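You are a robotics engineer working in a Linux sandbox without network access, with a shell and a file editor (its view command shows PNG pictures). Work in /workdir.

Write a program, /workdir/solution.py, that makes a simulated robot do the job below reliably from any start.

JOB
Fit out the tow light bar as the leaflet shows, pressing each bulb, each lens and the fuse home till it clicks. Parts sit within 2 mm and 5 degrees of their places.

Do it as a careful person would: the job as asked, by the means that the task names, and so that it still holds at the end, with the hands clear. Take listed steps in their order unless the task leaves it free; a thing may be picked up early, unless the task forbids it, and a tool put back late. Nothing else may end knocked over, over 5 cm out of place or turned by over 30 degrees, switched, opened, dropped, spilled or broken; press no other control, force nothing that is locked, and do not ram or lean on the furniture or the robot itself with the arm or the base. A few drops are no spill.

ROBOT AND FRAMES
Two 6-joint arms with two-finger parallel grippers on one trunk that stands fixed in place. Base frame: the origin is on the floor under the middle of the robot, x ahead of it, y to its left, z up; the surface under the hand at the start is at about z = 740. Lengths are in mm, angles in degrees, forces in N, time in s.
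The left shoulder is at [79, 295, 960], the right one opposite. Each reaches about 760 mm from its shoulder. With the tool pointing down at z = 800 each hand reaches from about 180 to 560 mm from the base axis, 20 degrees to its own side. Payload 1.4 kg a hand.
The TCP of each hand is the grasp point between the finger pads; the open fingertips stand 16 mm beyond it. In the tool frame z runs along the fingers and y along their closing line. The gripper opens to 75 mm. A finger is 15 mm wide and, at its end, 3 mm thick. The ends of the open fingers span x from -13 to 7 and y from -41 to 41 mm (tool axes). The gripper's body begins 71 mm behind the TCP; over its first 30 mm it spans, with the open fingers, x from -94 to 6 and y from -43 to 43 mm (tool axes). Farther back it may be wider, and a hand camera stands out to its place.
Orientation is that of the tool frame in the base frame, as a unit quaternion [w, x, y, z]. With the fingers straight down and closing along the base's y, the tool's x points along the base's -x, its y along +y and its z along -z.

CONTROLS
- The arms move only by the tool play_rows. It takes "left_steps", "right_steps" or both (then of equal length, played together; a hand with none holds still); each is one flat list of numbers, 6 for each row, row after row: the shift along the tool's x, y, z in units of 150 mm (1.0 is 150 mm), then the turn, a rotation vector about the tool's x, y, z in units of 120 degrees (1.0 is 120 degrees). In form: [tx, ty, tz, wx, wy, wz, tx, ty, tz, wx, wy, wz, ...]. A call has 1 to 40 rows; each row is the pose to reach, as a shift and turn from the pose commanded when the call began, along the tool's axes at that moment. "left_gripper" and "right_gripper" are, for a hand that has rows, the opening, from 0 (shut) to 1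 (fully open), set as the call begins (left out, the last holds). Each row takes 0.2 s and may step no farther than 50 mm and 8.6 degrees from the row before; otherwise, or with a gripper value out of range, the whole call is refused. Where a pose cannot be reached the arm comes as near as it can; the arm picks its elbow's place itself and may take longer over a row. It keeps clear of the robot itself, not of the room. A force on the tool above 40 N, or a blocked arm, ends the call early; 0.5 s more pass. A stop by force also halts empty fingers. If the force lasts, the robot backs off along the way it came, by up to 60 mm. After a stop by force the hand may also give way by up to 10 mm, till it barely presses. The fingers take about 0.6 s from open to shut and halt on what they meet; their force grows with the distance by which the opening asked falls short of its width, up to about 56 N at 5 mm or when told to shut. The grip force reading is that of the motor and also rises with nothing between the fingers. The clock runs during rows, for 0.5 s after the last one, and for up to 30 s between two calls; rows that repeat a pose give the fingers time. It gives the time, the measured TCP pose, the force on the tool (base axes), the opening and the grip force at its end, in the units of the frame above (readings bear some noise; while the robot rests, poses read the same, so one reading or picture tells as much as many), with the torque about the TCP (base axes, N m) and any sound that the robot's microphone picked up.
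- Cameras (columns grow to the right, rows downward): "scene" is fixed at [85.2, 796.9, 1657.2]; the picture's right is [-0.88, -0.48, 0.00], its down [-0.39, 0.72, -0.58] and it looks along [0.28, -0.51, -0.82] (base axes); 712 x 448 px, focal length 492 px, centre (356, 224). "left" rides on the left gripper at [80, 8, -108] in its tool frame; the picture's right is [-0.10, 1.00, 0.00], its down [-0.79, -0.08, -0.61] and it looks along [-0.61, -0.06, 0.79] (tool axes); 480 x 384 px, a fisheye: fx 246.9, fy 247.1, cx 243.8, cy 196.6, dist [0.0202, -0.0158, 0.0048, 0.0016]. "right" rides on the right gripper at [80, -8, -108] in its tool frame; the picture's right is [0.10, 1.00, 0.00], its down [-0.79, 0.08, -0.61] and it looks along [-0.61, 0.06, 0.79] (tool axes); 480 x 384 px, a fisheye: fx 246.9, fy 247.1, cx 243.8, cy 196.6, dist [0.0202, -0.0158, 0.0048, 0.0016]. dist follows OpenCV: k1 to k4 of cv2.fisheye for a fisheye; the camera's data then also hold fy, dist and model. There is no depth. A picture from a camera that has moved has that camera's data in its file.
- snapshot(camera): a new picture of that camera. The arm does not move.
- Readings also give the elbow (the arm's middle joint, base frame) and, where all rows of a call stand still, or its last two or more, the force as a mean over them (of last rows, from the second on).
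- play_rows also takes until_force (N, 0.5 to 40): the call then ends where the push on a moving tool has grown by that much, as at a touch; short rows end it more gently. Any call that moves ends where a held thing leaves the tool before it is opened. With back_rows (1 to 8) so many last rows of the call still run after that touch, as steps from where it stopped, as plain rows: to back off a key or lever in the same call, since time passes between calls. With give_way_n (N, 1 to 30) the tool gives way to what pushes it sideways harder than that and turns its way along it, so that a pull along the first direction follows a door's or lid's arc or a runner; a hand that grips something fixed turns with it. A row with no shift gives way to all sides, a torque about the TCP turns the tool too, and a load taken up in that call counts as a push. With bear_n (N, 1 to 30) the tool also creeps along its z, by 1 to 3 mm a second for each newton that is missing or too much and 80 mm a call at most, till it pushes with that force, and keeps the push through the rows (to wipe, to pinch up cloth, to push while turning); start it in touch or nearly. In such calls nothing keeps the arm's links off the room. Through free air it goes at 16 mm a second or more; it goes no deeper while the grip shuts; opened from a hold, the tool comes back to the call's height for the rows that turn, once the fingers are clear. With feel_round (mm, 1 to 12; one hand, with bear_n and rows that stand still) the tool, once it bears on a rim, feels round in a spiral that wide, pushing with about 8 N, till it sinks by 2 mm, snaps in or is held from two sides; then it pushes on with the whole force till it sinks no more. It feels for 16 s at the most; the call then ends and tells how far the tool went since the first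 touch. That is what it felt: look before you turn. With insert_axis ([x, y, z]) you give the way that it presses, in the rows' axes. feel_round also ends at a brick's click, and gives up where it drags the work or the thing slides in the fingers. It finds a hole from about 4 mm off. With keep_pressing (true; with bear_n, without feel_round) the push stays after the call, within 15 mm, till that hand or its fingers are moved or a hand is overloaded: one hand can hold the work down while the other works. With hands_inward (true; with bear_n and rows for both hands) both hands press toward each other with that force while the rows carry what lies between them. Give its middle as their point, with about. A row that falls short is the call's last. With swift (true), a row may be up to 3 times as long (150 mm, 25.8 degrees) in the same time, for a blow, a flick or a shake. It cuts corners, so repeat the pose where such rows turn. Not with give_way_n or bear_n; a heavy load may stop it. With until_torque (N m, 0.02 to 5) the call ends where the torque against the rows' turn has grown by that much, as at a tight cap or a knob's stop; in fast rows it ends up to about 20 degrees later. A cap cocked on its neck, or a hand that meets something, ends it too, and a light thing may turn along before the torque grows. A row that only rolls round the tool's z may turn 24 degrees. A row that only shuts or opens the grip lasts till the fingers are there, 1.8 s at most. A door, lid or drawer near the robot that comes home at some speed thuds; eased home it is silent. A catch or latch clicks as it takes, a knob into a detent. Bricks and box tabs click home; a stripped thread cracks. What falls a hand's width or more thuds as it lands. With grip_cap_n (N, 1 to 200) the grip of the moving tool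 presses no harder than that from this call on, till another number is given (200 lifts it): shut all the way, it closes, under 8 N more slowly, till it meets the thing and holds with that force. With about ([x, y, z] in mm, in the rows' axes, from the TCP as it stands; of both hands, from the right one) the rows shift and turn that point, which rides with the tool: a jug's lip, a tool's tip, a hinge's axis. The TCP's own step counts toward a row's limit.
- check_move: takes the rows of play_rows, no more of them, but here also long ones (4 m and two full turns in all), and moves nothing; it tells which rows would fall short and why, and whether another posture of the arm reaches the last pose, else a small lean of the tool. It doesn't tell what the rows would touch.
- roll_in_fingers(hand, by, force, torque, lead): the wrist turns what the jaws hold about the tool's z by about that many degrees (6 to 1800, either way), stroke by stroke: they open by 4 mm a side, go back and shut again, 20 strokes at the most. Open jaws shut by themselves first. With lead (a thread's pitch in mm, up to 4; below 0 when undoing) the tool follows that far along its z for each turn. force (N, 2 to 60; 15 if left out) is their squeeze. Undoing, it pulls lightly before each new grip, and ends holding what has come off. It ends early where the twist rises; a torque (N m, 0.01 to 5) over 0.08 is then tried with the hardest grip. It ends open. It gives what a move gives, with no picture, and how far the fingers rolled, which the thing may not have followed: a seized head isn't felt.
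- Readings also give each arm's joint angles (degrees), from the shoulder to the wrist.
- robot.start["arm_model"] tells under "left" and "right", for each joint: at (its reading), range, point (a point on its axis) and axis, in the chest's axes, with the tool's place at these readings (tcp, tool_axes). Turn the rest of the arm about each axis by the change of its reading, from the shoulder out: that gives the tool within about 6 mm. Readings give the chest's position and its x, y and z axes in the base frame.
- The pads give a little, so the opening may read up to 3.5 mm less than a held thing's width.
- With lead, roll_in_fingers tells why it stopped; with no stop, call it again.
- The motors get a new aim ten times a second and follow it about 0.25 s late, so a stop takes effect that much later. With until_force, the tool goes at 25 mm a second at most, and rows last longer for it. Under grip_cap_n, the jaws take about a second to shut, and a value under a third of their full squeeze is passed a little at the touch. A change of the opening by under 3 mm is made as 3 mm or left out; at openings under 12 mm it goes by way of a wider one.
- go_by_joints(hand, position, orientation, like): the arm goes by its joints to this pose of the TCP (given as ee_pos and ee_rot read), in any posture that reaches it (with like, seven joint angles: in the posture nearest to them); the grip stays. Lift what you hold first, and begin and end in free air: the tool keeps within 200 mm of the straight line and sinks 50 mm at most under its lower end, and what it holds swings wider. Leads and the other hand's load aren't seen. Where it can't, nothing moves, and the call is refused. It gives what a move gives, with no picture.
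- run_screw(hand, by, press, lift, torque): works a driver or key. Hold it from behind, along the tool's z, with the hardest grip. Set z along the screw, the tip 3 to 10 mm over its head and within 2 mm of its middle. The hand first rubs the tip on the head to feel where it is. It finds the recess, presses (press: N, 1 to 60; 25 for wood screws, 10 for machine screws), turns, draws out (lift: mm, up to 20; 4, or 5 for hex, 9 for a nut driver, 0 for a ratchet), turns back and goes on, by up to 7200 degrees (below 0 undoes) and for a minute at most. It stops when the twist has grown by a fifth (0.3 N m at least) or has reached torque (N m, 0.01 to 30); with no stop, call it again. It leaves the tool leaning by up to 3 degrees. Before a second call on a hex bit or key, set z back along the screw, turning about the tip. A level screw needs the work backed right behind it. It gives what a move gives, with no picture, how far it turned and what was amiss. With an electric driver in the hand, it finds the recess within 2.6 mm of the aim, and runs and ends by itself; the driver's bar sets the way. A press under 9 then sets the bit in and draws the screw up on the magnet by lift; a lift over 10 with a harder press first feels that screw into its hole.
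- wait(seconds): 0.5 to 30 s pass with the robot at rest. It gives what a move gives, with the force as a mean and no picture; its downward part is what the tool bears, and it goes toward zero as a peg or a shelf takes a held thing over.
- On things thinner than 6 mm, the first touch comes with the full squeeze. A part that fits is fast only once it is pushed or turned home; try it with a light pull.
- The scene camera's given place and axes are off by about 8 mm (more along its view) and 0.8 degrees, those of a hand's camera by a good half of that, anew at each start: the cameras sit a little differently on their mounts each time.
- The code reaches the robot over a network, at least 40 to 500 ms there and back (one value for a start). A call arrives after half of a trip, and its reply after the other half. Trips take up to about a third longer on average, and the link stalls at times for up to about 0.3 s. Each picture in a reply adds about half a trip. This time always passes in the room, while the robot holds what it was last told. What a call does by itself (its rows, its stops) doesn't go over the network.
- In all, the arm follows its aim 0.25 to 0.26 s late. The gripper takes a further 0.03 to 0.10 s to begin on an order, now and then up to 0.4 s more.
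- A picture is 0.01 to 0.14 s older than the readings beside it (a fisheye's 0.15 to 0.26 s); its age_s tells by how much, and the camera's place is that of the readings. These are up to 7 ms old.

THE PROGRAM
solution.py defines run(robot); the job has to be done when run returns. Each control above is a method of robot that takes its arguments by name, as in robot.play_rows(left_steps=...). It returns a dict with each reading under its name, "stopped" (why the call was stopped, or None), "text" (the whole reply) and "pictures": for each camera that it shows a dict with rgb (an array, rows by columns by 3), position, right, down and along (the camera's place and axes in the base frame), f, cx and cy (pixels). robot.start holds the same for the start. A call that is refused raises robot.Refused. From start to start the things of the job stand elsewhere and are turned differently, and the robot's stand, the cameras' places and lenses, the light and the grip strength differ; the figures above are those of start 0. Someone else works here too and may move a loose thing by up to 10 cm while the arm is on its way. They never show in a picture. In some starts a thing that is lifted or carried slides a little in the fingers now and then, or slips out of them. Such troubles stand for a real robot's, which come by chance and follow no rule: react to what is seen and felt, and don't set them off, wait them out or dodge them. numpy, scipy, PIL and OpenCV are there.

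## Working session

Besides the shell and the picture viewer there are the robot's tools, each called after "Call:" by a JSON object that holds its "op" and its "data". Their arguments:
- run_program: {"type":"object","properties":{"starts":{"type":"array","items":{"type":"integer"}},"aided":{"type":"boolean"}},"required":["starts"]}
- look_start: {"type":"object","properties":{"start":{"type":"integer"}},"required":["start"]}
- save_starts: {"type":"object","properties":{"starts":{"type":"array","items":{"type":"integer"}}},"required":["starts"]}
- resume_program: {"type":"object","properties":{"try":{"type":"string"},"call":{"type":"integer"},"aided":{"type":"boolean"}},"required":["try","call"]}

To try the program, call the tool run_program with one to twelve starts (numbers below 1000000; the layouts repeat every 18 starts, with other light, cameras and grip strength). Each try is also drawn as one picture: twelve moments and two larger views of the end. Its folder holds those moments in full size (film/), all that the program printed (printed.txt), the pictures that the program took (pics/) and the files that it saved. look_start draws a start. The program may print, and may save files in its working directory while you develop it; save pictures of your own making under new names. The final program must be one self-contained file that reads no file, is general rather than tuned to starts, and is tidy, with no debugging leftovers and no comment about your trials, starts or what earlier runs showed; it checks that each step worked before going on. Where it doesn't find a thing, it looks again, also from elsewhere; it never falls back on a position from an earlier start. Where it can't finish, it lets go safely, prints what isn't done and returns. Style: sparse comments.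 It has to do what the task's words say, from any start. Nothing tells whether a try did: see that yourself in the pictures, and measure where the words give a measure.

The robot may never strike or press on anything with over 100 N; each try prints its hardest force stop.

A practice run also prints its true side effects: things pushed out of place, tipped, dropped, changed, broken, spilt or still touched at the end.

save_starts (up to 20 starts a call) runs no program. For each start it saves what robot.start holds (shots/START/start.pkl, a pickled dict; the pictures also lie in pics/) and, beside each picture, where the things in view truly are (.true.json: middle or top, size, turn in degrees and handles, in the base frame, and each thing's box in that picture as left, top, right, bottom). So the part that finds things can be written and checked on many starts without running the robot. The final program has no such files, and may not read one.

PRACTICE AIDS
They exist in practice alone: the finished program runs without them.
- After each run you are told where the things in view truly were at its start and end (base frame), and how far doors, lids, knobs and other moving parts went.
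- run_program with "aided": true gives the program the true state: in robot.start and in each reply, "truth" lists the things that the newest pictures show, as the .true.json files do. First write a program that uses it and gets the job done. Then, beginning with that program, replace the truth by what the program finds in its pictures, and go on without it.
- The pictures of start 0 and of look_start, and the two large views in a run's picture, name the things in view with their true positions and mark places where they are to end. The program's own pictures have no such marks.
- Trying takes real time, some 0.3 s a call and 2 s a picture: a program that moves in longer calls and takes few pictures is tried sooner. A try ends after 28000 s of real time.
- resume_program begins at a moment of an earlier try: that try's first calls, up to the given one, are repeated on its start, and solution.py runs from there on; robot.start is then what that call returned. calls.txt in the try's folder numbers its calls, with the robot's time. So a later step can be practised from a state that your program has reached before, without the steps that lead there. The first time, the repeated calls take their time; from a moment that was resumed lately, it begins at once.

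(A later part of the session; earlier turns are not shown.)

```bash
cd /workdir; cat src/a_*.py src/b_view.py
```

```text
"""Fits out the tow light bar: reflector cups, bulbs, lenses, fuse.

Lengths are in mm. Things are placed in the bar's frame: origin on the table
under the middle socket, x away from the robot, y to the left, z up.
"""
import copy
import itertools
import re
from dataclasses import dataclass

import cv2
import numpy as np
from numpy.linalg import inv, norm
from scipy.spatial.transform import Rotation

DEG = np.pi / 180
UP = np.array([0.0, 0.0, 1.0])
TABLE_Z = 740.0


# ---------------------------------------------------------------- geometry

def unit(v):
    return v / (norm(v, axis=-1, keepdims=True) + 1e-12)


def dot(a, b):
    return np.sum(a * b, axis=-1)


def wrap(angle):
    return (angle + np.pi) % (2 * np.pi) - np.pi


def rot(vector):
    vector = np.asarray(vector, float)
    return Rotation.from_rotvec(vector.reshape(-1, 3)).as_matrix().reshape(vector.shape + (3,))


def frame(R=np.eye(3), p=(0, 0, 0)):
    R, p = np.asarray(R, float), np.asarray(p, float)
    T = np.zeros(np.broadcast_shapes(R.shape[:-2], p.shape[:-1]) + (4, 4))
    T[..., :3, :3], T[..., :3, 3], T[..., 3, 3] = R, p, 1
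    return T


def shift(x=0.0, y=0.0, z=0.0):
    return frame(p=(x, y, z))


def spin(angle):
    return frame(rot(np.multiply.outer(angle, UP)))


def twist(x):
    return frame(rot(x[..., 3:]), x[..., :3])


def untwist(T):
    turn = Rotation.from_matrix(T[..., :3, :3].reshape(-1, 3, 3)).as_rotvec()
    return np.concatenate([T[..., :3, 3], turn.reshape(T.shape[:-2] + (3,))], axis=-1)


def apply(T, points):
    return points @ np.swapaxes(T[..., :3, :3], -1, -2) + T[..., None, :3, 3]


def tool_axes(heading, tilt):
    """Fingers leaning from straight down toward the heading, closing level."""
    heading, tilt = np.broadcast_arrays(heading, tilt)
    ahead = np.stack([np.cos(heading), np.sin(heading), 0 * heading], -1)
    z = ahead * np.sin(tilt)[..., None] - UP * np.cos(tilt)[..., None]
    y = np.cross(UP, ahead)
    return np.stack([np.cross(y, z), y, z], -1)


def circle(radius, n, z=0.0):
    a = np.linspace(0, 2 * np.pi, n, endpoint=False)
    return np.c_[radius * np.cos(a), radius * np.sin(a), np.full(n, z)]


def corners(xs, ys, zs):
    return np.array(list(itertools.product(xs, ys, zs)), float)


# -------------------------------------------------------------- kinematics

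SHOULDER, UPPER_ARM, FOREARM, WRIST, TOOL_X, TOOL_Z = 20.0, 264.0, 252.25, 74.0, 44.0, 166.3
JOINT_LOW = np.array([-140, -25, -158, -99, -84, -115]) * DEG
JOINT_HIGH = np.array([140, 170, -8, 71, 84, 115]) * DEG
JOINT_STIFFNESS = np.array([80, 80, 80, 10, 10, 10]) * 1000.0


def chain(q):
    """Tool pose, joint points and joint axes, from the shoulder's upright axis."""
    swivel, side, roll = q[..., 0], q[..., 4, None], q[..., 5, None]
    out = np.stack([np.cos(swivel), np.sin(swivel), 0 * swivel], -1)
    left = np.cross(UP, out)
    slope = np.cumsum(q[..., 1:4], axis=-1)[..., None]
    links = np.cos(slope) * out[..., None, :] + np.sin(slope) * UP
    shoulder = SHOULDER * out
    elbow = shoulder + UPPER_ARM * links[..., 0, :]
    wrist = elbow + FOREARM * links[..., 1, :]
    hub = wrist + WRIST * links[..., 2, :]
    hinge = np.cross(links[..., 2, :], left)
    z = np.cos(side) * links[..., 2, :] + np.sin(side) * left
    x = -np.cos(roll) * hinge - np.sin(roll) * np.cross(z, hinge)
    pose = frame(np.stack([x, np.cross(z, x), z], -1), hub + TOOL_X * x + TOOL_Z * z)
    points = np.stack([0 * out, shoulder, elbow, wrist, hub, hub], -2)
    axes = np.stack([0 * out + UP, -left, -left, -left, np.cross(links[..., 2, :], left), z], -2)
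    return pose, points, axes


def joints_for(T):
    """Joint angles for tool poses; a pose out of reach gets a straight elbow."""
    x, z = T[..., :3, 0], T[..., :3, 2]
    hub = T[..., :3, 3] - TOOL_X * x - TOOL_Z * z
    swivel = np.arctan2(hub[..., 1], hub[..., 0])
    out = np.stack([np.cos(swivel), np.sin(swivel), 0 * swivel], -1)
    left = np.cross(UP, out)
    last = np.arctan2(z[..., 2], dot(z, out))
    last = wrap(last + np.pi / 2) - np.pi / 2
    hinge = -np.sin(last)[..., None] * out + np.cos(last)[..., None] * UP
    reach = dot(hub, out) - WRIST * np.cos(last) - SHOULDER
    rise = hub[..., 2] - WRIST * np.sin(last)
    cosine = (reach ** 2 + rise ** 2 - UPPER_ARM ** 2 - FOREARM ** 2) / (2 * UPPER_ARM * FOREARM)
    bend = np.arccos(np.clip(cosine, -1, 1))
    first = np.arctan2(rise, reach) + np.arctan2(FOREARM * np.sin(bend), UPPER_ARM + FOREARM * np.cos(bend))
    side = np.arcsin(np.clip(dot(z, left), -1, 1))
    roll = np.arctan2(-dot(x, np.cross(z, hinge)), -dot(x, hinge))
    return np.stack([swivel, first, -bend, last - first + bend, side, roll], -1)


def joint_room(q):
    return np.minimum(q - JOINT_LOW, JOINT_HIGH - q).min(axis=-1)


def jacobian(q, point):
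    _, points, axes = chain(q)
    return np.vstack([np.cross(axes, point - points).T, axes.T])


TUCKED = joints_for(frame(tool_axes(0.0, 10 * DEG), (300, 0, 10)))


def tucked(swivel):
    return np.r_[swivel, TUCKED[1:]]


# ------------------------------------------------------------------ vision

GREY = np.array([0.4, 0.45, 0.15])
COOL = np.array([0.0, 0.3, 0.7])


class View:
    """A fisheye picture and the pose that it was taken from."""

    def __init__(self, picture, pose):
        self.rgb = cv2.GaussianBlur(picture["rgb"].astype(np.float32), (0, 0), 0.6)
        self.focal = np.array([picture["f"], picture["fy"]])
        self.centre = np.array([picture["cx"], picture["cy"]])
        self.dist = np.r_[np.asarray(picture["dist"])[::-1], 1.0]
        self.pose = pose
        rows, columns = np.indices(self.rgb.shape[:2])
        self.free = (np.hypot(columns - self.centre[0], rows - self.centre[1]) < 262).astype(np.uint8)

    def pixels(self, points, pose=np.eye(4)):
        """Where points, given in the frame of a pose, show in the picture."""
        T = inv(self.pose) @ pose
        local = points @ T[:3, :3].T + T[:3, 3]
        off = norm(local[..., :2], axis=-1) + 1e-9
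        angle = np.arctan2(off, local[..., 2])
        scale = angle * np.polyval(self.dist, angle ** 2) / off
        return local[..., :2] * scale[..., None] * self.focal + self.centre

    def rays(self, pixels):
        flat = (pixels - self.centre) / self.focal
        bent = norm(flat, axis=-1, keepdims=True) + 1e-9
        angle = bent
        for _ in range(4):
            angle = bent / np.polyval(self.dist, angle ** 2)
        return np.concatenate([flat / bent * np.sin(angle), np.cos(angle)], -1) @ self.pose[:3, :3].T

    def on_level(self, pixels, z):
        rays, eye = self.rays(pixels), self.pose[:3, 3]
        return eye + rays * (z - eye[2]) / np.minimum(rays[..., 2:], -1e-3)

    def eye(self, pose):
        return (inv(pose) @ self.pose[:, 3])[:3]

    def colours(self, pixels):
        return sample(self.rgb, pixels, cv2.INTER_CUBIC)

    def is_free(self, pixels):
        return sample(self.free, pixels, cv2.INTER_NEAREST) > 0

    def cover(self, points, pose, margin):
        """Marks the convex outline of something in the foreground as hiding what is behind."""
        hull = cv2.convexHull(self.pixels(points, pose).round().astype(np.int32))
        cv2.fillConvexPoly(self.free, hull, 0)
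        cv2.polylines(self.free, [hull], True, 0, 2 * margin + 1)


def sample(image, pixels, method):
    grid = pixels.reshape(-1, pixels.shape[-2] if pixels.ndim > 2 else 1, 2).astype(np.float32)
    if not grid.size:
        return np.zeros(pixels.shape[:-1] + image.shape[2:])
    return cv2.remap(image, grid, None, method).reshape(pixels.shape[:-1] + image.shape[2:])


# An edge sample is a row: its point, the direction across it, and the mix of
# red, green and blue that rises in that direction.

def creases(points, tangents, mix, radius=0.0, face=(0, 0, 0)):
    extra = np.r_[mix, radius, face]
    return np.c_[points, tangents, np.tile(extra, (len(points), 1))]


def straight(a, b, n, mix, **more):
    a, b = np.array(a, float), np.array(b, float)
    points = a + (b - a) * (np.arange(n)[:, None] + 0.5) / n
    return creases(points, np.tile(unit(b - a), (n, 1)), mix, **more)


def round_crease(centre, radius, n, mix, sense=1, bead=0.0):
    ring = circle(1.0, n)
    return creases(centre + radius * ring, sense * np.cross(UP, ring), mix, bead)


def seen_from(eye, table):
    """Edge samples of creases and round beads."""
    points, face = table[:, :3], table[:, 10:13]
    across = unit(np.cross(points - eye, table[:, 3:6]))
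    facing = dot(unit(eye - points), face) >= 0.1 * norm(face, axis=1)
    return np.c_[points + across * table[:, 9:10], across, table[:, 6:9]][facing]


def silhouette(eye, points, mix, spacing=2.0):
    """Edge samples round the outline of a convex body."""
    ahead = unit(points.mean(axis=0) - eye)
    across = np.linalg.svd(ahead[None])[2][1:]
    flat = (points - eye) @ across.T / ((points - eye) @ ahead)[:, None]
    hull = points[cv2.convexHull(1000 * flat.astype(np.float32), returnPoints=False).ravel()]
    steps = np.roll(hull, -1, axis=0) - hull
    lengths = norm(np.cross(steps, ahead), axis=1)
    ends = np.cumsum(lengths)
    at = np.arange(spacing / 2, ends[-1], spacing)
    side = np.searchsorted(ends, at)
    found = hull[side] + steps[side] * (1 - (ends[side] - at) / lengths[side])[:, None]
    out = unit(np.cross(found - eye, steps[side]))
    out *= np.sign(dot(out, found - points.mean(axis=0)))[:, None]
    return np.c_[found, out, np.tile(mix, (len(found), 1))]


def find_edges(view, pose, edges, reach, least):
    """Offsets in pixels to the real edges, their slopes by the pose, and which were found."""
    points, across = edges[:, :3], edges[:, 3:6]
    size = norm(points - view.eye(pose), axis=1, keepdims=True) / view.focal[0]
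    steps = np.arange(-reach - 1, reach + 1.01, 0.5)
    lines = view.pixels(points[:, None] + (across * size)[:, None] * steps[:, None], pose)
    profile = dot(view.colours(lines), edges[:, None, 6:9])
    rise, steps = profile[:, 2:] - profile[:, :-2], steps[1:-1]
    best = np.argmax((rise * (1 - 0.3 * np.abs(steps) / reach))[:, 1:-1], axis=1) + 1
    each = np.arange(len(edges))
    before, peak, after = rise[each, best - 1], rise[each, best], rise[each, best + 1]
    offset = steps[best] + 0.25 * (after - before) / np.maximum(2 * peak - before - after, 1e-3)
    found = (peak > least) & (peak >= np.maximum(before, after)) & view.is_free(lines[each, best + 1])
    return np.where(found, offset, 0), np.c_[across, np.cross(points, across)] / size, found


class Fit:
    """Moves a pose till its outline lies on the edges in the views; sigma is its freedom along the outer axes."""

    def __init__(self, views, pose, outline, sigma, reaches, least=8.0):
        start, axes = pose, np.kron(np.eye(2), pose[:3, :3])
        prior = axes.T @ np.diag(1 / np.square(sigma)) @ axes
        for reach in reaches:
            parts = [find_edges(view, pose, outline(view, pose), reach, least) for view in views]
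            offset, slope, found = (np.concatenate(part) for part in zip(*parts))
            offset, slope = offset[found], slope[found]
            drift, step = untwist(inv(start) @ pose), np.zeros(6)
            for scale in np.geomspace(reach / 2, 0.25 + reach / 12, 5):
                weight = 1 / (1 + ((offset - slope @ step) / scale) ** 2) / (0.5 + reach / 4) ** 2
                self.information = slope.T @ (slope * weight[:, None])
                step = np.linalg.solve(self.information + prior, slope.T @ (weight * offset) - prior @ drift)
            pose = pose @ twist(step)
        self.pose = pose
        self.hits = int(np.sum(np.abs(offset - slope @ step) < 0.7))
        self.share = self.hits / max(len(found), 1)
        self.spread = np.sqrt(np.diag(axes @ inv(self.information + prior) @ axes.T))


def match(view, pose, edges, sigmas, random):
    """The likeliest pose near a given one by edges of any colour, and how strong they are there.

    The first sigma is the usual error along the outer axes; the others are believed if the picture is clear.
    """
    edges = edges[view.is_free(view.pixels(edges[:, :3], pose))]
    pixel = edges[:, 3:6] * norm(edges[:, :3] - view.eye(pose), axis=1, keepdims=True) / view.focal[0]
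    origin, results = shift(*pose[:3, 3]), [(-np.inf, pose, 0.0)]
    for sigma in sigmas if len(edges) > 10 else ():
        mean, spread = np.zeros(6), np.diag(np.square(sigma))
        for span in (1.2, 0.8, 0.6, 0.6, 0.6):
            trials = random.multivariate_normal(mean, spread, 800)
            poses = origin @ twist(trials) @ inv(origin) @ pose
            outer, inner = (view.colours(view.pixels(apply(poses, edges[:, :3] + way * pixel))) for way in (span, -span))
            contrast = norm(outer - inner, axis=-1) / span
            strength = np.mean(contrast / (contrast + 30), axis=-1)
            score = 100 * strength - 3 * np.log1p(np.sum((trials / sigmas[0]) ** 2, axis=1) / 4)
            best = np.argsort(-score)[:30]
            mean, spread = trials[best].mean(axis=0), 2 * np.cov(trials[best].T)
        results.append((score[best[0]], origin @ twist(mean) @ inv(origin) @ pose, strength[best[0]]))
    return max(results, key=lambda result: result[0])[1:]
```

```bash
cd /workdir; cat src/c_bar.py src/d_hand.py src/e_model.py src/f_parts.py
```

```text
# ----------------------------------------------------------------- the bar

PITCH, BAR_TOP, SOCKET_TOP, RING_Z = 85.0, 38.9, 53.8, 41.9
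BAR_X, BAR_Y = (-48.3, 37.3), (-279.4, 229.8)
HOLDER = np.array([0.0, -244.8, 53.7])
SOCKETS = np.array([[0, (i - 2) * PITCH, 0] for i in range(5)], float)


def bar_creases():
    rows = []
    front = dict(face=(-1, 0, 0))
    for i, socket in enumerate(SOCKETS):
        rows += [round_crease(socket + RING_Z * UP, 28.16, 24, GREY, sense, 2.77) for sense in (1, -1)]
        rows.append(round_crease(socket + SOCKET_TOP * UP, 6.98, 12, GREY))
        left = 204.8 - 98.81 * i
        stripe = [(-48.2, left, 32.1), (-48.2, left - 64.3, 32.1), (-48.2, left - 64.3, 17.4), (-48.2, left, 17.4)]
        rows += [straight(stripe[k], stripe[(k + 1) % 4], 6 - 2 * (k % 2), -COOL, **front) for k in range(4)]
    (near, far), (right, left), z = BAR_X, BAR_Y, BAR_TOP - 3
    rows += [straight((far - 3, right + 8, z), (far - 3, left - 8, z), 50, -COOL, radius=3),
             straight((far - 8, left - 3, z), (near + 8, left - 3, z), 10, -COOL, radius=3, face=(0, -1, 0)),
             straight((near + 8, right + 3, z), (far - 8, right + 3, z), 10, -COOL, radius=3, face=(0, 1, 0))]
    block = HOLDER[:2] + np.array([(-7.5, 17.45), (-7.5, -17.45), (7.5, -17.45), (7.5, 17.45)])
    for a, b in zip(block, np.roll(block, -1, axis=0)):
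        out, n = np.cross(np.r_[unit(b - a), 0], UP), int(norm(b - a) / 3.4)
        rows += [straight(np.r_[a, BAR_TOP], np.r_[b, BAR_TOP], n, GREY, face=out),
                 straight(np.r_[a, HOLDER[2]], np.r_[b, HOLDER[2]], n, GREY, face=-out)]
    return np.vstack(rows)


BAR_CREASES = bar_creases()


def fit_bar(view, pose, sigma, reaches, solids=()):
    eye = view.eye(pose)
    edges = seen_from(eye, BAR_CREASES)
    keep = view.is_free(view.pixels(edges[:, :3], pose)) & (norm(edges[:, :3] - eye, axis=1) < 520)
    for solid in solids:
        keep &= ~solid.hides(eye, edges[:, :3], 1.0)
    return Fit([view], pose, lambda *_: edges[keep], sigma, reaches)


def ring_pairs(view):
    """Pairs of neighbouring black rings, best first, from a plan view at their height."""
    cell, xs, ys = 2.0, np.arange(-260, 260, 2.0), np.arange(-700, 700, 2.0)
    grid = np.stack(np.broadcast_arrays(xs[:, None], ys, RING_Z), -1)
    plan = (view.colours(view.pixels(grid)) @ COOL).astype(np.float32)
    radius = cell * np.hypot(*(np.indices((37, 37)) - 18))
    ring = -np.exp(-((radius - 28) / 4) ** 2) - 0.7 * (radius < 9)
    match = cv2.matchTemplate(plan, ring.astype(np.float32), cv2.TM_CCOEFF)
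    peaks = np.argwhere(match == cv2.dilate(match, np.ones((21, 21))))
    peaks = peaks[np.argsort(-match[tuple(peaks.T)])[:25]]
    centres, scores = grid[tuple(peaks.T + 18)], match[tuple(peaks.T)]
    pairs = [(min(scores[i], scores[k]), i, k) for i, k in itertools.permutations(range(len(peaks)), 2)
             if 68 < centres[k, 1] - centres[i, 1] < 104 and abs(centres[k, 0] - centres[i, 0]) < 30]
    return [(centres[i], centres[k]) for _, i, k in sorted(pairs, reverse=True)]


def search_bar(view):
    """Fits of the bar, a socket apart from each other, when the view's pose is only roughly known."""
    eye, guesses = view.pose[:3, 3], [np.eye(4)]
    for a, b in ring_pairs(view)[:3]:
        a, b = (eye + (p - eye) * PITCH / norm(b - a) for p in (a, b))
        turn = spin(np.arctan2(a[0] - b[0], b[1] - a[1]))
        guesses += [shift(*a) @ turn @ shift(*-(socket + RING_Z * UP)) for socket in SOCKETS[:4]]
    sigma = [10, 10, 10, 0.05, 0.05, 0.05]
    best = max((fit_bar(view, guess, sigma, (8, 5, 3, 2)) for guess in guesses), key=lambda fit: fit.hits)
    return [fit_bar(view, best.pose @ shift(y=n * PITCH), sigma, (6, 4, 3, 2, 1.5, 1.5)) for n in range(-3, 4)]


# ---------------------------------------------------------------- the hand

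FULL_OPENING = 75.0
FINGER_FRONT = 6.0
# Sections of a finger in tool axes: z, x of the back edge, inner and outer face beyond the half opening.
FINGER = np.array([[12.5, -5, 0, 2.7], [1.5, -14, -0.2, 4.6], [-13.5, -29, 0.8, 7.2], [-31.5, -48, 2.6, 14.6],
                   [-47.5, -75, 3.7, 21.4], [-55, -94, 4.2, 24], [-72, -94, 4.5, 24]])
FINGERTIP = FINGER[0, 0]


def finger_outline(opening):
    rows = []
    for side in (1, -1):
        line = [(back, side * (opening / 2 + inner), z) for z, back, inner, _ in FINGER[3::-1]]
        line.append((FINGER_FRONT, side * opening / 2, FINGERTIP))
        line += [(FINGER_FRONT, side * (opening / 2 + outer), z) for z, _, _, outer in FINGER[:5]]
        line = line[::-side]
        rows += [straight(a, b, 5, (1, 0, 0)) for a, b in zip(line, line[1:])]
    return np.vstack(rows)


def cover_hand(view, tool, opening):
    for side in (1, -1):
        sections = [corners((back, FINGER_FRONT), side * (opening / 2 + np.array([inner, outer])), (z,))
                    for z, back, inner, outer in FINGER]
        for a, b in zip(sections, sections[1:]):
            view.cover(np.vstack([a, b]), tool, 2)
    view.cover(corners((-94, 8), np.linspace(-43, 43, 5), (-64, -110)), tool, 3)


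def finger_points():
    """Points on the shut fingers, and the side that each opens to."""
    rows = []
    for z in (12.5, 7, 1.5, -6, -13.5, -22, -31.5, -40, -47.5, -55, -72):
        back, inner, outer = (np.interp(-z, -FINGER[:, 0], FINGER[:, k]) for k in (1, 2, 3))
        for x, side in itertools.product(np.linspace(back, FINGER_FRONT, 3 + int(-back / 18)), (1, -1)):
            rows += [(x, side * y, z, side) for y in ((inner, outer) if z > -35 else (outer,))]
    return np.array(rows)


FINGER_POINTS = finger_points()


def hand_balls(opening, mount):
    """Balls (x, y, z, radius) that stand for the fingers, the body and the camera."""
    camera = mount[:3, 3] - 11 * mount[:3, 2]
    body = [(x, y, -82, 15) for x in (-80, -56, -32, -8) for y in (-29, 0, 29)]
    body += [(-44, 0, -115, 32), (-44, 0, -145, 32), (-80, 0, -105, 22), (-44, 0, -185, 65), (*camera, 17)]
    body += [(*(camera + share * ((-14, 0, -135) - camera)), 10) for share in (0.25, 0.5, 0.75)]
    spread = np.outer(np.r_[FINGER_POINTS[:, 3], np.zeros(len(body))], (0, 0.5, 0, 0))
    return np.vstack([FINGER_POINTS * (1, 1, 1, 0), body]) + np.multiply.outer(opening, spread)


# ------------------------------------------------------------- calibration

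def read_pose(reading, side):
    w, x, y, z = reading[side + "_ee_rot"]
    return frame(Rotation.from_quat([x, y, z, w]).as_matrix(), reading[side + "_ee_pos"])


def gravity_torques(pose, points, axes):
    centres = [(points[..., 1, :] + points[..., 2, :]) / 2, (points[..., 2, :] + points[..., 3, :]) / 2,
               points[..., 4, :], pose[..., :3, 3] - 110 * pose[..., :3, 2] - 40 * pose[..., :3, 0]]
    torques = 0
    for centre, mass, joints in zip(centres, (1.2, 1.0, 0.4, 0.8), (2, 3, 4, 6)):
        moment = np.cross(centre[..., None, :] - points, -0.00981 * mass * UP)
        torques = torques + dot(axes, moment) * (np.arange(6) < joints)
    return torques


class ArmModel:
    """Where tool and camera truly are for given joint readings, learnt from sightings of the bar."""

    # Twist of the base, joint offsets, sag per N m, twist of the camera's mount about the TCP.
    SIGMA = np.r_[200, 400, 10, 0.015, 0.015, 0.15, 0, [0.04] * 5, 0, 0.002, 0.002, 0.005, 0.005, 0,
                  0.4, 0.4, 0.5, 0.008, 0.008, 0.008]
    PLAY = 0.12 * DEG

    def __init__(self, start, side):
        joints = np.array(start["arm_model"][side]["point"]) + start["chest position"]
        self.base = shift(joints[0, 0], joints[0, 1], joints[1, 2])
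        picture = start["pictures"][side]
        axes = Rotation.from_matrix(np.c_[picture["right"], picture["down"], picture["along"]]).as_matrix()
        self.given_mount = inv(read_pose(start, side)) @ frame(axes, picture["position"])
        self.guess = shift(-550, 0, -TABLE_Z) @ self.base
        self.values = np.zeros(len(self.SIGMA))
        self.sightings = []

    def placed(self, values=None):
        return self.guess @ twist((self.values if values is None else values)[..., :6])

    def mount(self, values=None):
        return twist((self.values if values is None else values)[..., 18:]) @ self.given_mount

    def errors(self, q, values=None):
        values = self.values if values is None else values
        return values[..., 6:12] + values[..., 12:18] * gravity_torques(*chain(q))

    def tool(self, q, values=None):
        return self.placed(values) @ chain(q + self.errors(q, values))[0]

    def joints(self, pose):
        """The joint readings at which the tool truly has this pose."""
        true = joints_for(inv(self.placed()) @ pose)
        return true - self.errors(true - self.errors(true))

    def jacobian(self, q, point):
        base = self.placed()
        local = jacobian(q + self.errors(q), (inv(base) @ np.r_[point, 1])[:3])
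        return np.kron(np.eye(2), base[:3, :3]) @ local

    def robot_base(self):
        """The frame in which the robot reads its poses, as far as the tool's true place tells."""
        q = np.array([sighting[0] for sighting in self.sightings] or [TUCKED])
        return shift(*np.mean(self.tool(q) - self.base @ chain(q)[0], axis=0)[:3, 3])

    def learn_mount(self, picture, opening):
        view, outline = View(picture, self.given_mount), finger_outline(opening)
        sigma = [4, 4, 4, 0.008, 0.008, 0.008]
        fits = [Fit([view], shift(*guess), lambda _, pose: seen_from(view.eye(pose), outline), sigma,
                    (8, 5, 3, 2, 1.5, 1.5), 5) for guess in corners((-4, 4), (-4, 4), (-4, 4))]
        best = max(fits, key=lambda fit: fit.hits)
        if best.share > 0.45:
            self.given_mount = inv(best.pose) @ self.given_mount
        return best.share > 0.45

    def learn(self, q, camera, information):
        play = self.jacobian(q, np.zeros(3)) * self.PLAY
        noise = 4 * inv(information + 1e-6 * np.eye(6)) + play @ play.T + np.diag([0.1] * 3 + [1e-6] * 3)
        self.sightings.append((q, inv(camera), np.linalg.cholesky(inv(noise)).T))
        qs, seen, whiten = (np.array(column) for column in zip(*self.sightings))
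        probes = np.vstack([0 * self.SIGMA, np.diag(self.SIGMA * 1e-4)])
        for _ in range(4):
            values = (self.values + probes)[:, None]
            gap = untwist(self.tool(qs, values) @ self.mount(values) @ seen)
            misfit = np.einsum("nij,knj->kni", whiten, gap)
            misfit /= np.sqrt(1 + np.sum(misfit[0] ** 2, axis=1, keepdims=True) / 40)
            slope = (misfit[1:] - misfit[0]).reshape(len(self.SIGMA), -1) * 1e4
            drift = self.values / np.maximum(self.SIGMA, 1e-9)
            step = np.linalg.solve(slope @ slope.T + np.eye(len(slope)), -slope @ misfit[0].ravel() - drift)
            self.values = self.values + step * self.SIGMA


# --------------------------------------------------------------- the parts

class Solid:
    """A prism with round corners, given by its extents in the frame of a pose."""

    def __init__(self, pose, xs, ys, zs, radius=0.0):
        low, high = np.array([xs, ys, zs], float).T
        self.into, self.half, self.radius = inv(pose @ shift(*(low + high) / 2)), (high - low) / 2, radius

    def local(self, points):
        return points @ self.into[:3, :3].T + self.into[:3, 3]

    def distance(self, points):
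        x, y, z = np.moveaxis(np.abs(self.local(points)) - self.half + (self.radius, self.radius, 0), -1, 0)
        side = np.hypot(np.maximum(x, 0), np.maximum(y, 0)) + np.minimum(np.maximum(x, y), 0) - self.radius
        return np.hypot(np.maximum(side, 0), np.maximum(z, 0)) + np.minimum(np.maximum(side, z), 0)

    def hides(self, eye, points, margin=0.0):
        start = self.local(eye)
        way = self.local(points) - start + 1e-9
        middle, half = -start / way, (self.half + margin - 0.2 * self.radius) / np.abs(way)
        return (middle - half).max(axis=-1).clip(0) < (middle + half).min(axis=-1).clip(None, 1)


def rod(radius, low, high):
    return (-radius, radius), (-radius, radius), (low, high), radius


def lathe(*profile):
    return np.vstack([circle(radius, 40, z) for radius, z in profile])


@dataclass(eq=False)
class Kind:
    """A kind of part. Its origin is where it is gripped, and its z points up once it is fitted."""

    name: str
    pieces: list            # convex point sets, the colour mix that rises outward, the heights that show
    bodies: list
    tint: tuple             # the mix of log colours that tells it from the wood
    blob: tuple             # least and most radius of that colour from above
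    width: float
    foot: float             # how far its lower end is under the origin
    rest: float             # height of the origin on the table
    pad: tuple              # where the origin sits between the fingers
    squeeze: float
    lean: float = 20 * DEG  # the tool's best angle to its axis
    lying: float = 0.0
    spins: int = 24
    skew: float = 0.01      # how freely it turns between the pads, other than round their line
    close_up: list = None

    @property
    def shapes(self):
        return [points for points, _, _ in self.pieces]

    @property
    def hull(self):
        return np.vstack(self.shapes + [circle(body[3], 40, body[2][0]) for body in self.bodies if len(body) > 3])

    @property
    def top(self):
        return self.hull[:, 2].max()

    @property
    def slack(self):
        """How it may sit in the fingers, by the tool's axes: as usual, after sliding, and when taken askew."""
        skew = self.skew
        return [(1, 0.3, 1, skew, 0.025, skew), (4, 0.3, 4, skew, 0.1, skew), (1.5, 0.3, 1.5, 6 * skew, 0.025, 6 * skew)]

    def resting(self, x, y, yaw=0.0):
        return shift(x, y, self.rest) @ spin(yaw) @ frame(rot([0, self.lying, 0]))

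    def outline(self, view, pose):
        rows = []
        for points, mix, (low, high) in self.pieces:
            edges = silhouette(view.eye(pose), points, mix, 1.5)
            rows.append(edges[(edges[:, 2] > low) & (edges[:, 2] < high)])
        return np.vstack(rows)

    def details(self, view, pose):
        """The edges that show from close by, against any background."""
        return np.vstack([silhouette(view.eye(pose), points, GREY, 1.5) for points in self.close_up or self.shapes])


def lens(name, mix, tint):
    dome = lathe((25.6, -16), (25.6, 5.7), (24.1, 14.8), (20.5, 25.5), (14.9, 34.3), (8.5, 39.2))
    return Kind(name, [(dome, mix, WHOLE)], [rod(25.6, -16, 18), rod(22, 18, 32), rod(15, 32, 41)],
                tint, (11, 40), width=51.0, foot=16.0, rest=16.0, pad=(0, 0, 9.5), squeeze=30)


WHOLE = (-np.inf, np.inf)
PALE = (0, 0, 1)
WHITE = lens("white lens", -COOL, PALE)
RED = lens("red lens", (-0.6, 0.6, 0), (1, -1, 0))
AMBER = lens("amber lens", (-0.5, 0, 0.5), (0, 1, -1))
CUP = Kind("cup", [(lathe((21.9, 3)), -COOL, WHOLE)], [rod(21.9, -14, 3)], None, None,
           width=43.0, foot=14.0, rest=14.0, pad=(0, 0, 8), squeeze=30,
           close_up=[lathe((21.7, 3)), lathe((20.1, 3)), lathe((21.6, 3), (21.6, -14))])
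BULB = Kind("bulb", [(lathe((6, -16.5), (10.9, -7.5), (12.5, -1.5), (12.3, 3.5), (10.8, 8.5), (8, 12.5), (1.5, 14.8)),
                      -COOL, (-15, np.inf)),
                     (lathe((6.4, -30.5), (6.6, -16.5)), (-0.3, -0.7, 0.7), (-np.inf, -17.5))],
            [rod(12.5, -9, 9), rod(8, -30.5, 15)], PALE, (5, 18),
            width=25.0, foot=30.5, rest=12.5, pad=(-1, 0, 5), squeeze=25, lean=45 * DEG, lying=79 * DEG,
            skew=0.035)
FUSE = Kind("fuse", [(corners((-4.1, 4.1), (-14.4, 14.4), (-10.7, 10.7)), (1, -1, 0), WHOLE)]
            + [(corners((-0.3, 0.3), (4.4 * side, 12.5 * side), (-23.3, -10.7)), -COOL, (-np.inf, -13.5))
               for side in (1, -1)],
            [((-4.1, 4.1), (-14.4, 14.4), (-23.3, 10.7))], (-1, 1, 0), (4, 20),
            width=29.0, foot=23.3, rest=4.4, pad=(-2, 0, 11), squeeze=35, lean=55 * DEG, lying=90 * DEG, spins=2)
KINDS = CUP, BULB, WHITE, RED, AMBER, FUSE


@dataclass(eq=False)
class Part:
    kind: Kind
    pose: np.ndarray
    belief: float = 0.0
    clarity: float = 0.0    # how well the latest views showed its pose

    @property
    def place(self):
        return self.pose[:3, 3]

    @property
    def yaw(self):
        return np.arctan2(-self.pose[0, 1], self.pose[1, 1])

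    @property
    def on_bar(self):
        return self.place[2] > BAR_TOP

    def solids(self):
        return [Solid(self.pose, *body) for body in self.kind.bodies]

    def is_like(self, other):
        turned = self.kind.lying and abs(wrap(self.yaw - other.yaw)) > 25 * DEG
        return self.kind is other.kind and norm(self.place - other.place) < 7 and not turned

    def overlaps(self, other):
        return norm((self.place - other.place)[:2]) < 0.4 * (self.kind.width + other.kind.width)
```

```bash
cd /workdir; cat src/g_scene.py src/h_arm.py src/i_survey.py
```

```text
# --------------------------------------------------------------- the scene

TABLE_X, TABLE_Y = (-395.0, 330.0), (-640.0, 600.0)
TABLE = Solid(np.eye(4), TABLE_X, TABLE_Y, (-50, 0))
CELL = 2.0
RACK, LEAFLET = ((-20, 20), (-152.5, 152.5)), ((0, 40), (-216, 216))
RACK_TOP, LEAFLET_LEAN = 19.0, 30 * DEG


def robot_body(base):
    """The robot's mounting plate and shoulders."""
    return [Solid(base, (-200, 165), (-445, 445), (845, 905))] + [
        Solid(base @ shift(60, y), *rod(75, 900, 1020)) for y in (-297, 297)]


def table_grid(step, z):
    return np.stack(np.broadcast_arrays(np.arange(*TABLE_X, step)[:, None], np.arange(*TABLE_Y, step), z), -1)


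def sharpness(eyes, points):
    """How well a place is seen: 1 from 250 mm straight above."""
    distance = norm(eyes - points, axis=-1)
    return ((eyes - points)[..., 2] / distance).clip(0) ** 2 * 250 / distance.clip(150)


def room(tools, balls, solids):
    """How near the balls come to any solid, for each pose of the tool."""
    points = apply(tools, balls[..., :3])
    radii = np.broadcast_to(balls[..., 3], points.shape[:-1])
    gaps = np.full(len(points), 60.0)
    for solid in solids:
        near = solid.distance(tools[:, :3, 3] - 100 * tools[:, :3, 2]) < 200
        gaps[near] = np.minimum(gaps[near], (solid.distance(points[near]) - radii[near]).min(axis=-1))
    return gaps


def plan_view(view, z):
    """The table from above as log colours over that of the wood, and where that is known."""
    pixels = view.pixels(table_grid(CELL, z))
    tone, known = np.log(view.colours(pixels).clip(0) + 12), view.is_free(pixels)
    wood = np.log(np.median(view.rgb[view.free > 0], axis=0) + 12) if view.free.any() else 0
    return tone - wood, known


def peaks(score, least, apart):
    top = cv2.dilate(score, np.ones((2 * int(apart / CELL) + 1,) * 2))
    _, _, _, middles = cv2.connectedComponentsWithStats(((score == top) & (score > least)).astype(np.uint8))
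    return middles[1:, ::-1].round().astype(int)


def ring_contrast(plan, known, radius):
    grey, total = (plan @ COOL).astype(np.float32), 0
    for way in circle(1 / CELL, 24)[:, :2]:
        inner, outer = (tuple(-np.round(way * r).astype(int)) for r in (radius - 1, radius + 3))
        step = (np.roll(grey, inner, (0, 1)) - np.roll(grey, outer, (0, 1))).clip(-0.1, 0.2)
        total = total + step * np.roll(known, outer, (0, 1)) / (24 * 0.2)
    return total


def fit_part(kind, views, pose, reaches, freedom=12.0):
    sigma = [freedom, freedom, 1.0, 0.01, 0.01, 0.4 if kind.lying else 0.001]
    return Fit(views, pose, kind.outline, sigma, reaches, 6.0)


def spot_parts(view):
    """Guesses at the parts that a view of the bare table shows."""
    level = 15.0
    plan, known = plan_view(view, level)
    grid = table_grid(CELL, level)
    known &= sharpness(view.pose[:3, 3], grid) > 0.12
    for kind in KINDS:
        if kind.tint is None:
            spots = peaks(ring_contrast(plan, known, kind.width / 2), 0.35, 16)
        else:
            patches = cv2.morphologyEx(np.uint8(plan @ kind.tint > 0.65), cv2.MORPH_CLOSE, np.ones((3, 3))) * known
            radii = CELL * cv2.distanceTransform(patches, cv2.DIST_L2, 5)
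            spots = [spot for spot in peaks(radii, kind.blob[0], 12) if radii[tuple(spot)] < kind.blob[1]]
        for spot in spots:
            x, y, _ = view.on_level(view.pixels(grid[tuple(spot)]), kind.rest + 3)
            yaws = np.arange(0, 360, 45) * DEG if kind.lying else [0]
            fit = max((fit_part(kind, [view], kind.resting(x, y, yaw), (7, 4, 2.5, 2)) for yaw in yaws),
                      key=lambda fit: fit.hits)
            if fit.share > 0.25:
                yield Part(kind, fit.pose)


def match_board(evidence, extents, margin, yaws):
    """Where a rectangle fits best on a plan of evidence for it."""
    span = np.arange(-250, 251, CELL)
    cells = np.stack(np.broadcast_arrays(span[:, None], span, 0), -1)
    best = (-np.inf, None)
    for yaw in yaws:
        inside = Solid(spin(yaw), *extents, (-99, 99)).distance(cells)
        behind = (cells @ spin(yaw)[:3, 0] > extents[0][1]) & (margin > 20)
        kernel = (inside < 0) - 1.0 * ((inside >= 0) & (inside < margin) & ~behind)
        score = cv2.filter2D(evidence, -1, kernel, borderType=cv2.BORDER_CONSTANT)
        at = np.unravel_index(np.argmax(score), score.shape)
        best = max(best, (score[at] / np.sum(inside < 0), shift(*table_grid(CELL, 0)[at]) @ spin(yaw)), key=lambda b: b[0])
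    return best[1] if best[0] > 0.35 else None


class Scene:
    def __init__(self, robot_base):
        self.robot_base = robot_base
        self.rack = self.leaflet = None
        self.loose, self.fitted = [], []

    def furniture(self):
        here = np.eye(4)
        solids = [Solid(here, BAR_X, BAR_Y, (0, BAR_TOP), 6),
                  Solid(shift(*HOLDER[:2]), (-7.5, 7.5), (-17.5, 17.5), (0, HOLDER[2]))] + robot_body(self.robot_base)
        solids += [Solid(shift(y=y), (-66, 55), (-15, 15), (0, 13)) for y in (190, -230)]
        for socket in SOCKETS:
            solids += [Solid(shift(*socket), *rod(31, 0, RING_Z + 3)), Solid(shift(*socket), *rod(9.6, 0, SOCKET_TOP))]
        if self.rack is not None:
            solids.append(Solid(self.rack, *RACK, (0, RACK_TOP)))
        if self.leaflet is not None:
            solids.append(Solid(self.leaflet @ frame(rot([0, LEAFLET_LEAN, 0])), (-4, 180), (-220, 220), (-4, 305)))
        return solids

    def obstacles(self, but=None):
        unknown = [Solid(np.eye(4), (80, 400), (-450, 450), (0, 270))] if self.leaflet is None else []
        return self.furniture() + unknown + self.parts(but)

    def parts(self, but=None):
        return [solid for part in self.loose + self.fitted if part is not but for solid in part.solids()]

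    def bare(self, view):
        """The view with only those pixels left that would show the bare table."""
        rows, columns = np.indices(view.free.shape)[:, ::2, ::2]
        ground = view.on_level(np.stack([columns, rows], -1) + 0.5, 0)
        keep = TABLE.distance(ground) < 0.1
        for solid in self.furniture() + [solid for part in self.fitted for solid in part.solids()]:
            keep[keep] = ~solid.hides(view.pose[:3, 3], ground[keep], 1.5)
        view = copy.copy(view)
        view.free = view.free & keep.repeat(2, axis=0).repeat(2, axis=1)
        return view

    def place_furniture(self, views):
        known, self.rack, self.leaflet = (self.rack, self.leaflet), None, None
        tan = pale = weight = 0
        for view in map(self.bare, views):
            (high, shown), (low, _) = plan_view(view, RACK_TOP), plan_view(view, 0)
            trust = shown * sharpness(view.pose[:3, 3], table_grid(CELL, 0)) ** 2
            tan = tan + trust * ((high[..., 0] > 0.3) & (np.abs(high[..., 2] - high[..., 0]) < 0.3))
            pale = pale + trust * (low[..., 2] > 0.65)
            weight = weight + trust
        behind = table_grid(CELL, 0)[..., 0] > BAR_X[1]
        found = (match_board(tan / (weight + 1e-3), RACK, 8, np.arange(-30, 30.1, 1) * DEG),
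                 match_board(pale / (weight + 1e-3) * behind, LEAFLET, 25, np.arange(-30, 30.1, 1.5) * DEG))
        self.rack, self.leaflet = (old if new is None else new for old, new in zip(known, found))

    def shown(self, view, part):
        """The share of a part's outline that stands out against the bare table."""
        edges = apply(part.pose, part.kind.outline(view, part.pose)[:, :3])
        shown = view.is_free(view.pixels(edges))
        for other in self.loose:
            if other.belief > 1 and 30 < norm(other.place - part.place) < 150:
                for solid in other.solids():
                    shown &= ~solid.hides(view.pose[:3, 3], edges)
        return shown.mean()

    def update(self, views):
        """Adds what the views show, and weighs each loose part by how well its outline fits."""
        views = [self.bare(view) for view in views]
        spotted = [list(spot_parts(view)) for view in views]
        for guess in itertools.chain(*spotted):
            if not any(part.is_like(guess) for part in self.loose):
                self.loose.append(copy.copy(guess))
        for part in self.loose:
            belief, part.clarity = min(part.belief, 1.5), 0.0
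            for view, guesses in zip(views, spotted):
                sharp = min(sharpness(view.pose[:3, 3], part.place), 0.8)
                shown = self.shown(view, part) if sharp > 0.1 and not part.on_bar else 0
                if shown > 0.3:
                    starts = [part.pose] + [guess.pose for guess in guesses if part.is_like(guess)]
                    fit = max((fit_part(part.kind, [view], start, (5, 3, 2, 2), 4.0) for start in starts),
                              key=lambda fit: fit.hits)
                    belief += 6 * (fit.share / shown - 0.38) * shown * min(sharp / 0.3, 1)
                    if fit.share / shown > 0.4 and fit.share * sharp > max(part.clarity, 0.1):
                        part.clarity, part.pose = fit.share * sharp, fit.pose
            part.belief = belief
        parts, self.loose = self.loose, []
        for part in sorted(parts, key=lambda part: -part.belief):
            if part.belief > 0.3 and not any(part.overlaps(other) for other in self.loose):
                self.loose.append(part)


# ------------------------------------------------------------------ motion

class Trouble(Exception):
    """A step did not go as planned."""


def between(a, b, stride=46.0, turn=8.2 * DEG, least=0):
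    """Poses on the straight way from a to b, without a."""
    gap = untwist(inv(a) @ b)
    n = int(max(norm(gap[:3]) / stride, norm(gap[3:]) / turn, least)) + 1
    return list(a @ twist(np.outer(np.arange(1, n + 1) / n, gap)))


def allowed(q):
    return np.clip(q, JOINT_LOW, JOINT_HIGH)


class Arm:
    ROW_UNITS = np.repeat([150, 120 * DEG], 3)

    def __init__(self, robot, side):
        self.robot, self.side = robot, side
        self.outward = 1 if side == "left" else -1
        self.model = ArmModel(robot.start, side)
        self.reading = robot.start
        self.aim = read_pose(robot.start, side)
        self.adrift = False     # after a stop, the aim is only roughly known
        self.fix = np.eye(4)
        self.load = None        # the part in the fingers, posed in the tool's frame
        self.clicks = 0

    @property
    def q(self):
        return joints_for(inv(self.model.base) @ read_pose(self.reading, self.side))

    @property
    def aim_q(self):
        return joints_for(inv(self.model.base) @ self.aim)

    @property
    def pose(self):
        return self.fix @ self.model.tool(self.q)

    @property
    def opening(self):
        return self.reading[self.side + "_grip_width"]

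    @property
    def push(self):
        return self.reading[self.side + "_ft_force"][2]

    @property
    def foot(self):
        return (self.pose @ self.load.pose @ (0, 0, -self.load.kind.foot, 1))[:3]

    def balls(self, opening):
        balls = hand_balls(opening, self.model.mount())
        if self.load is None:
            return balls
        points = apply(self.load.pose, self.load.kind.hull[::5])
        points = np.broadcast_to(np.c_[points, np.zeros(len(points))], balls.shape[:-2] + (len(points), 4))
        return np.concatenate([balls, points], axis=-2)

    def aim_at(self, q):
        return self.model.base @ chain(q)[0]

    def joints(self, pose):
        return self.model.joints(inv(self.fix) @ pose)

    def call(self, name, **arguments):
        try:
            reply = getattr(self.robot, name)(**arguments)
        except self.robot.Refused as refusal:
            raise Trouble(f"{self.side} arm: {refusal}")
        self.clicks += bool(re.search("heard.*(snap|click)", reply["text"]))
        return reply

    def play(self, aims, opening=None, **options):
        """Plays poses, given in the robot's own frame, as rows."""
        if opening is not None:
            options[self.side + "_gripper"] = float(np.clip(opening / FULL_OPENING, 0, 1))
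        aims = [step for a, b in zip([self.aim] + aims, aims) for step in between(a, b)]
        for first in range(0, len(aims), 20):
            batch = np.array(aims[first:first + 20])
            rows = untwist(inv(self.aim) @ batch) / self.ROW_UNITS
            self.reading = self.call("play_rows", **{self.side + "_steps": rows.ravel().tolist()}, **options)
            self.aim = batch[-1]
            short = re.search(".*out of reach.*", self.reading["text"])
            if self.reading["stopped"] or short:
                self.aim, self.adrift = read_pose(self.reading, self.side), True
                raise Trouble(f"{self.side} arm: {self.reading['stopped'] or short[0]}")

    def anchor(self):
        """In free air, makes the aim known again."""
        where = {word: list(self.reading[f"{self.side}_{key}"]) for word, key in
                 (("position", "ee_pos"), ("orientation", "ee_rot"), ("like", "joint angles"))}
        self.aim, self.adrift = read_pose(self.reading, self.side), False
        self.reading = self.call("go_by_joints", hand=self.side, **where)

    def move(self, q, stride, rests=1, **options):
        """Takes the aim straight to where these joints would put it."""
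        aim, swing = self.aim_at(allowed(q)), np.abs(allowed(q) - self.aim_q).max()
        self.play(between(self.aim, aim, stride, stride * DEG / 3, 2 * swing / DEG / stride) + [aim] * rests, **options)

    def reach(self, pose, stride, **options):
        """Moves straight by what the tool lacks of the pose, so that its lag is made up for."""
        self.move(self.joints(pose) + self.aim_q - self.q, stride, **options)

    def glide(self, pose, stride=12.0, **options):
        self.reach(pose, stride, **options)
        if norm(self.pose[:3, 3] - pose[:3, 3]) > 13:
            self.relax()
            raise Trouble(f"{self.side} arm: held back")

    def rise(self, height):
        """Straight up, at first only so far that nothing is torn if the hand is caught."""
        start = self.pose
        self.glide(shift(z=20) @ start, 6.0)
        self.glide(shift(z=height) @ start)

    def relax(self):
        self.move(self.q, 12.0)

    def settle(self, pose, within, tries=4):
        for _ in range(tries):
            gap = untwist(inv(self.pose) @ pose)
            if norm((pose - self.pose)[:3, 3] * (1, 1, 0.5)) < within and norm(gap[3:]) < 0.8 * DEG:
                break
            self.glide(self.pose @ twist(0.8 * gap))

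    def give(self, q, point):
        """How far the soft joints give for each newton of an upward push at a point."""
        return self.model.jacobian(q, point)[2] / JOINT_STIFFNESS

    def press(self, pose, point, force, stride=6.0):
        """Aims past a pose by as much as it takes to push straight down at a point with this force."""
        q = self.joints(pose)
        self.move(q - force * self.give(q, point), stride, rests=2)

    def follow(self, waypoints, **options):
        """Goes through joint readings, evenly in the joints."""
        self.fix = np.eye(4)
        aims, q = [], self.aim_q
        for goal in allowed(waypoints):
            fine = self.aim_at(np.linspace(q, goal, 200))
            steps = untwist(inv(fine[:-1]) @ fine[1:])
            lengths = np.maximum(norm(steps[:, :3], axis=1) / 35, norm(steps[:, 3:], axis=1) / (7 * DEG))
            rows = np.r_[0, np.cumsum(lengths.clip(np.abs(goal - q).max() / 199 / (8 * DEG)))]
            aims += list(fine[np.searchsorted(rows, np.linspace(0, rows[-1], int(rows[-1]) + 2)[1:] - 1e-9)])
            q = goal
        self.play(aims + aims[-1:] * 2, **options)

    def grip(self, opening, rows=4, **options):
        self.play([self.aim] * rows, opening, **options)

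    def snapshot(self):
        return self.call("snapshot", camera=self.side)["pictures"][self.side]

    def look(self):
        view = View(self.snapshot(), self.pose @ self.model.mount())
        view.arm, view.q = self, self.q
        cover_hand(view, self.pose, self.opening)
        return view


def route(arm, scene, goal, opening):
    """Joint waypoints to the goal, drawing the arm in and up as far as is needed."""
    solids, balls = scene.obstacles() + [TABLE], arm.balls(opening)
    for share in (0, 0.2, 0.4, 0.7, 1):
        stops = [arm.q] + [q + share * (tucked(q[0]) - q) for q in (arm.q, goal)] + [goal]
        path = np.vstack([np.linspace(a, b, n) for a, b, n in zip(stops, stops[1:], (10, 50, 10))])
        gaps = np.minimum(room(arm.model.tool(path), balls, solids), room(arm.aim_at(path), balls, robot_body(np.eye(4))))
        if gaps.min() >= min(25, gaps[0] - 4, gaps[-1] - 4):
            break
    return stops[1:] if share else [goal]


class Lookouts:
    """Safe postures to take pictures from."""

    def __init__(self, arm, scene, random):
        low, high = (-70, 200, -110, -100, -35), (95, 640, 110, 100, 40)
        swivel, reach, height, turn, tilt = random.uniform(low, high, (4000, 5)).T
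        swivel = arm.outward * swivel * DEG
        places = np.c_[reach * np.cos(swivel), reach * np.sin(swivel), height]
        q = joints_for(frame(tool_axes(swivel + turn * DEG, tilt * DEG), places))
        q = q[(joint_room(q) > 8 * DEG) & (np.abs(q[:, 4]) < 30 * DEG)]
        tools = arm.model.tool(q)
        safe = room(tools, arm.balls(FULL_OPENING), scene.obstacles()) > 45
        self.q = q[safe & (tools[:, 1, 3] > TABLE_Y[0]) & (tools[:, 1, 3] < TABLE_Y[1])]
        self.cameras = arm.model.tool(self.q) @ arm.model.mount()
        self.solids = scene.furniture() + [solid for part in scene.fitted for solid in part.solids()]
        self.lens = View(arm.robot.start["pictures"][arm.side], arm.model.mount())
        cover_hand(self.lens, np.eye(4), FULL_OPENING)
        self.lens.free = cv2.erode(self.lens.free, np.ones((41, 41)), borderValue=0)

    def sight(self, points, cameras, solids=()):
        """How well each camera shows each point."""
        eyes = cameras[:, None, :3, 3]
        shown = self.lens.is_free(self.lens.pixels(apply(inv(cameras), points), self.lens.pose))
        for solid in solids:
            near = solid.distance(points) < 130
            shown[:, near] &= ~solid.hides(eyes, points[near])
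        return shown * sharpness(eyes, points)

    def for_bar(self, known):
        """A posture that shows much of the bar and differs from the known ones."""
        worth = self.sight(BAR_CREASES[::7, :3], self.cameras).clip(0, 1.2).sum(axis=1)
        novelty = np.min([norm((self.q - q) * (2, 1.5, 1, 1, 1.5, 0.6), axis=1) for q in known], axis=0)
        return self.q[np.argmax(np.minimum(worth, (0.55 if len(known) > 1 else 0.9) * worth.max()) * novelty)]

    def covering(self, points, views, most):
        """Postures that, with the views at hand, show each point about twice."""
        need = np.full(len(points), 1.2)
        for view in views:
            need -= self.sight(points, view.pose[None], self.solids)[0].clip(0, 0.6)
        gains, chosen = self.sight(points, self.cameras, self.solids).clip(0, 0.6), []
        for _ in range(most):
            worth = np.minimum(gains, need.clip(0)).sum(axis=1)
            best = np.argmax(worth)
            if worth[best] < 0.015 * len(points):
                break
            chosen.append(self.q[best])
            need = need - gains[best]
            gains[norm(self.cameras[:, :3, 3] - self.cameras[best, :3, 3], axis=1) < 80] = 0
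        return sorted(chosen, key=lambda q: q[0])
```

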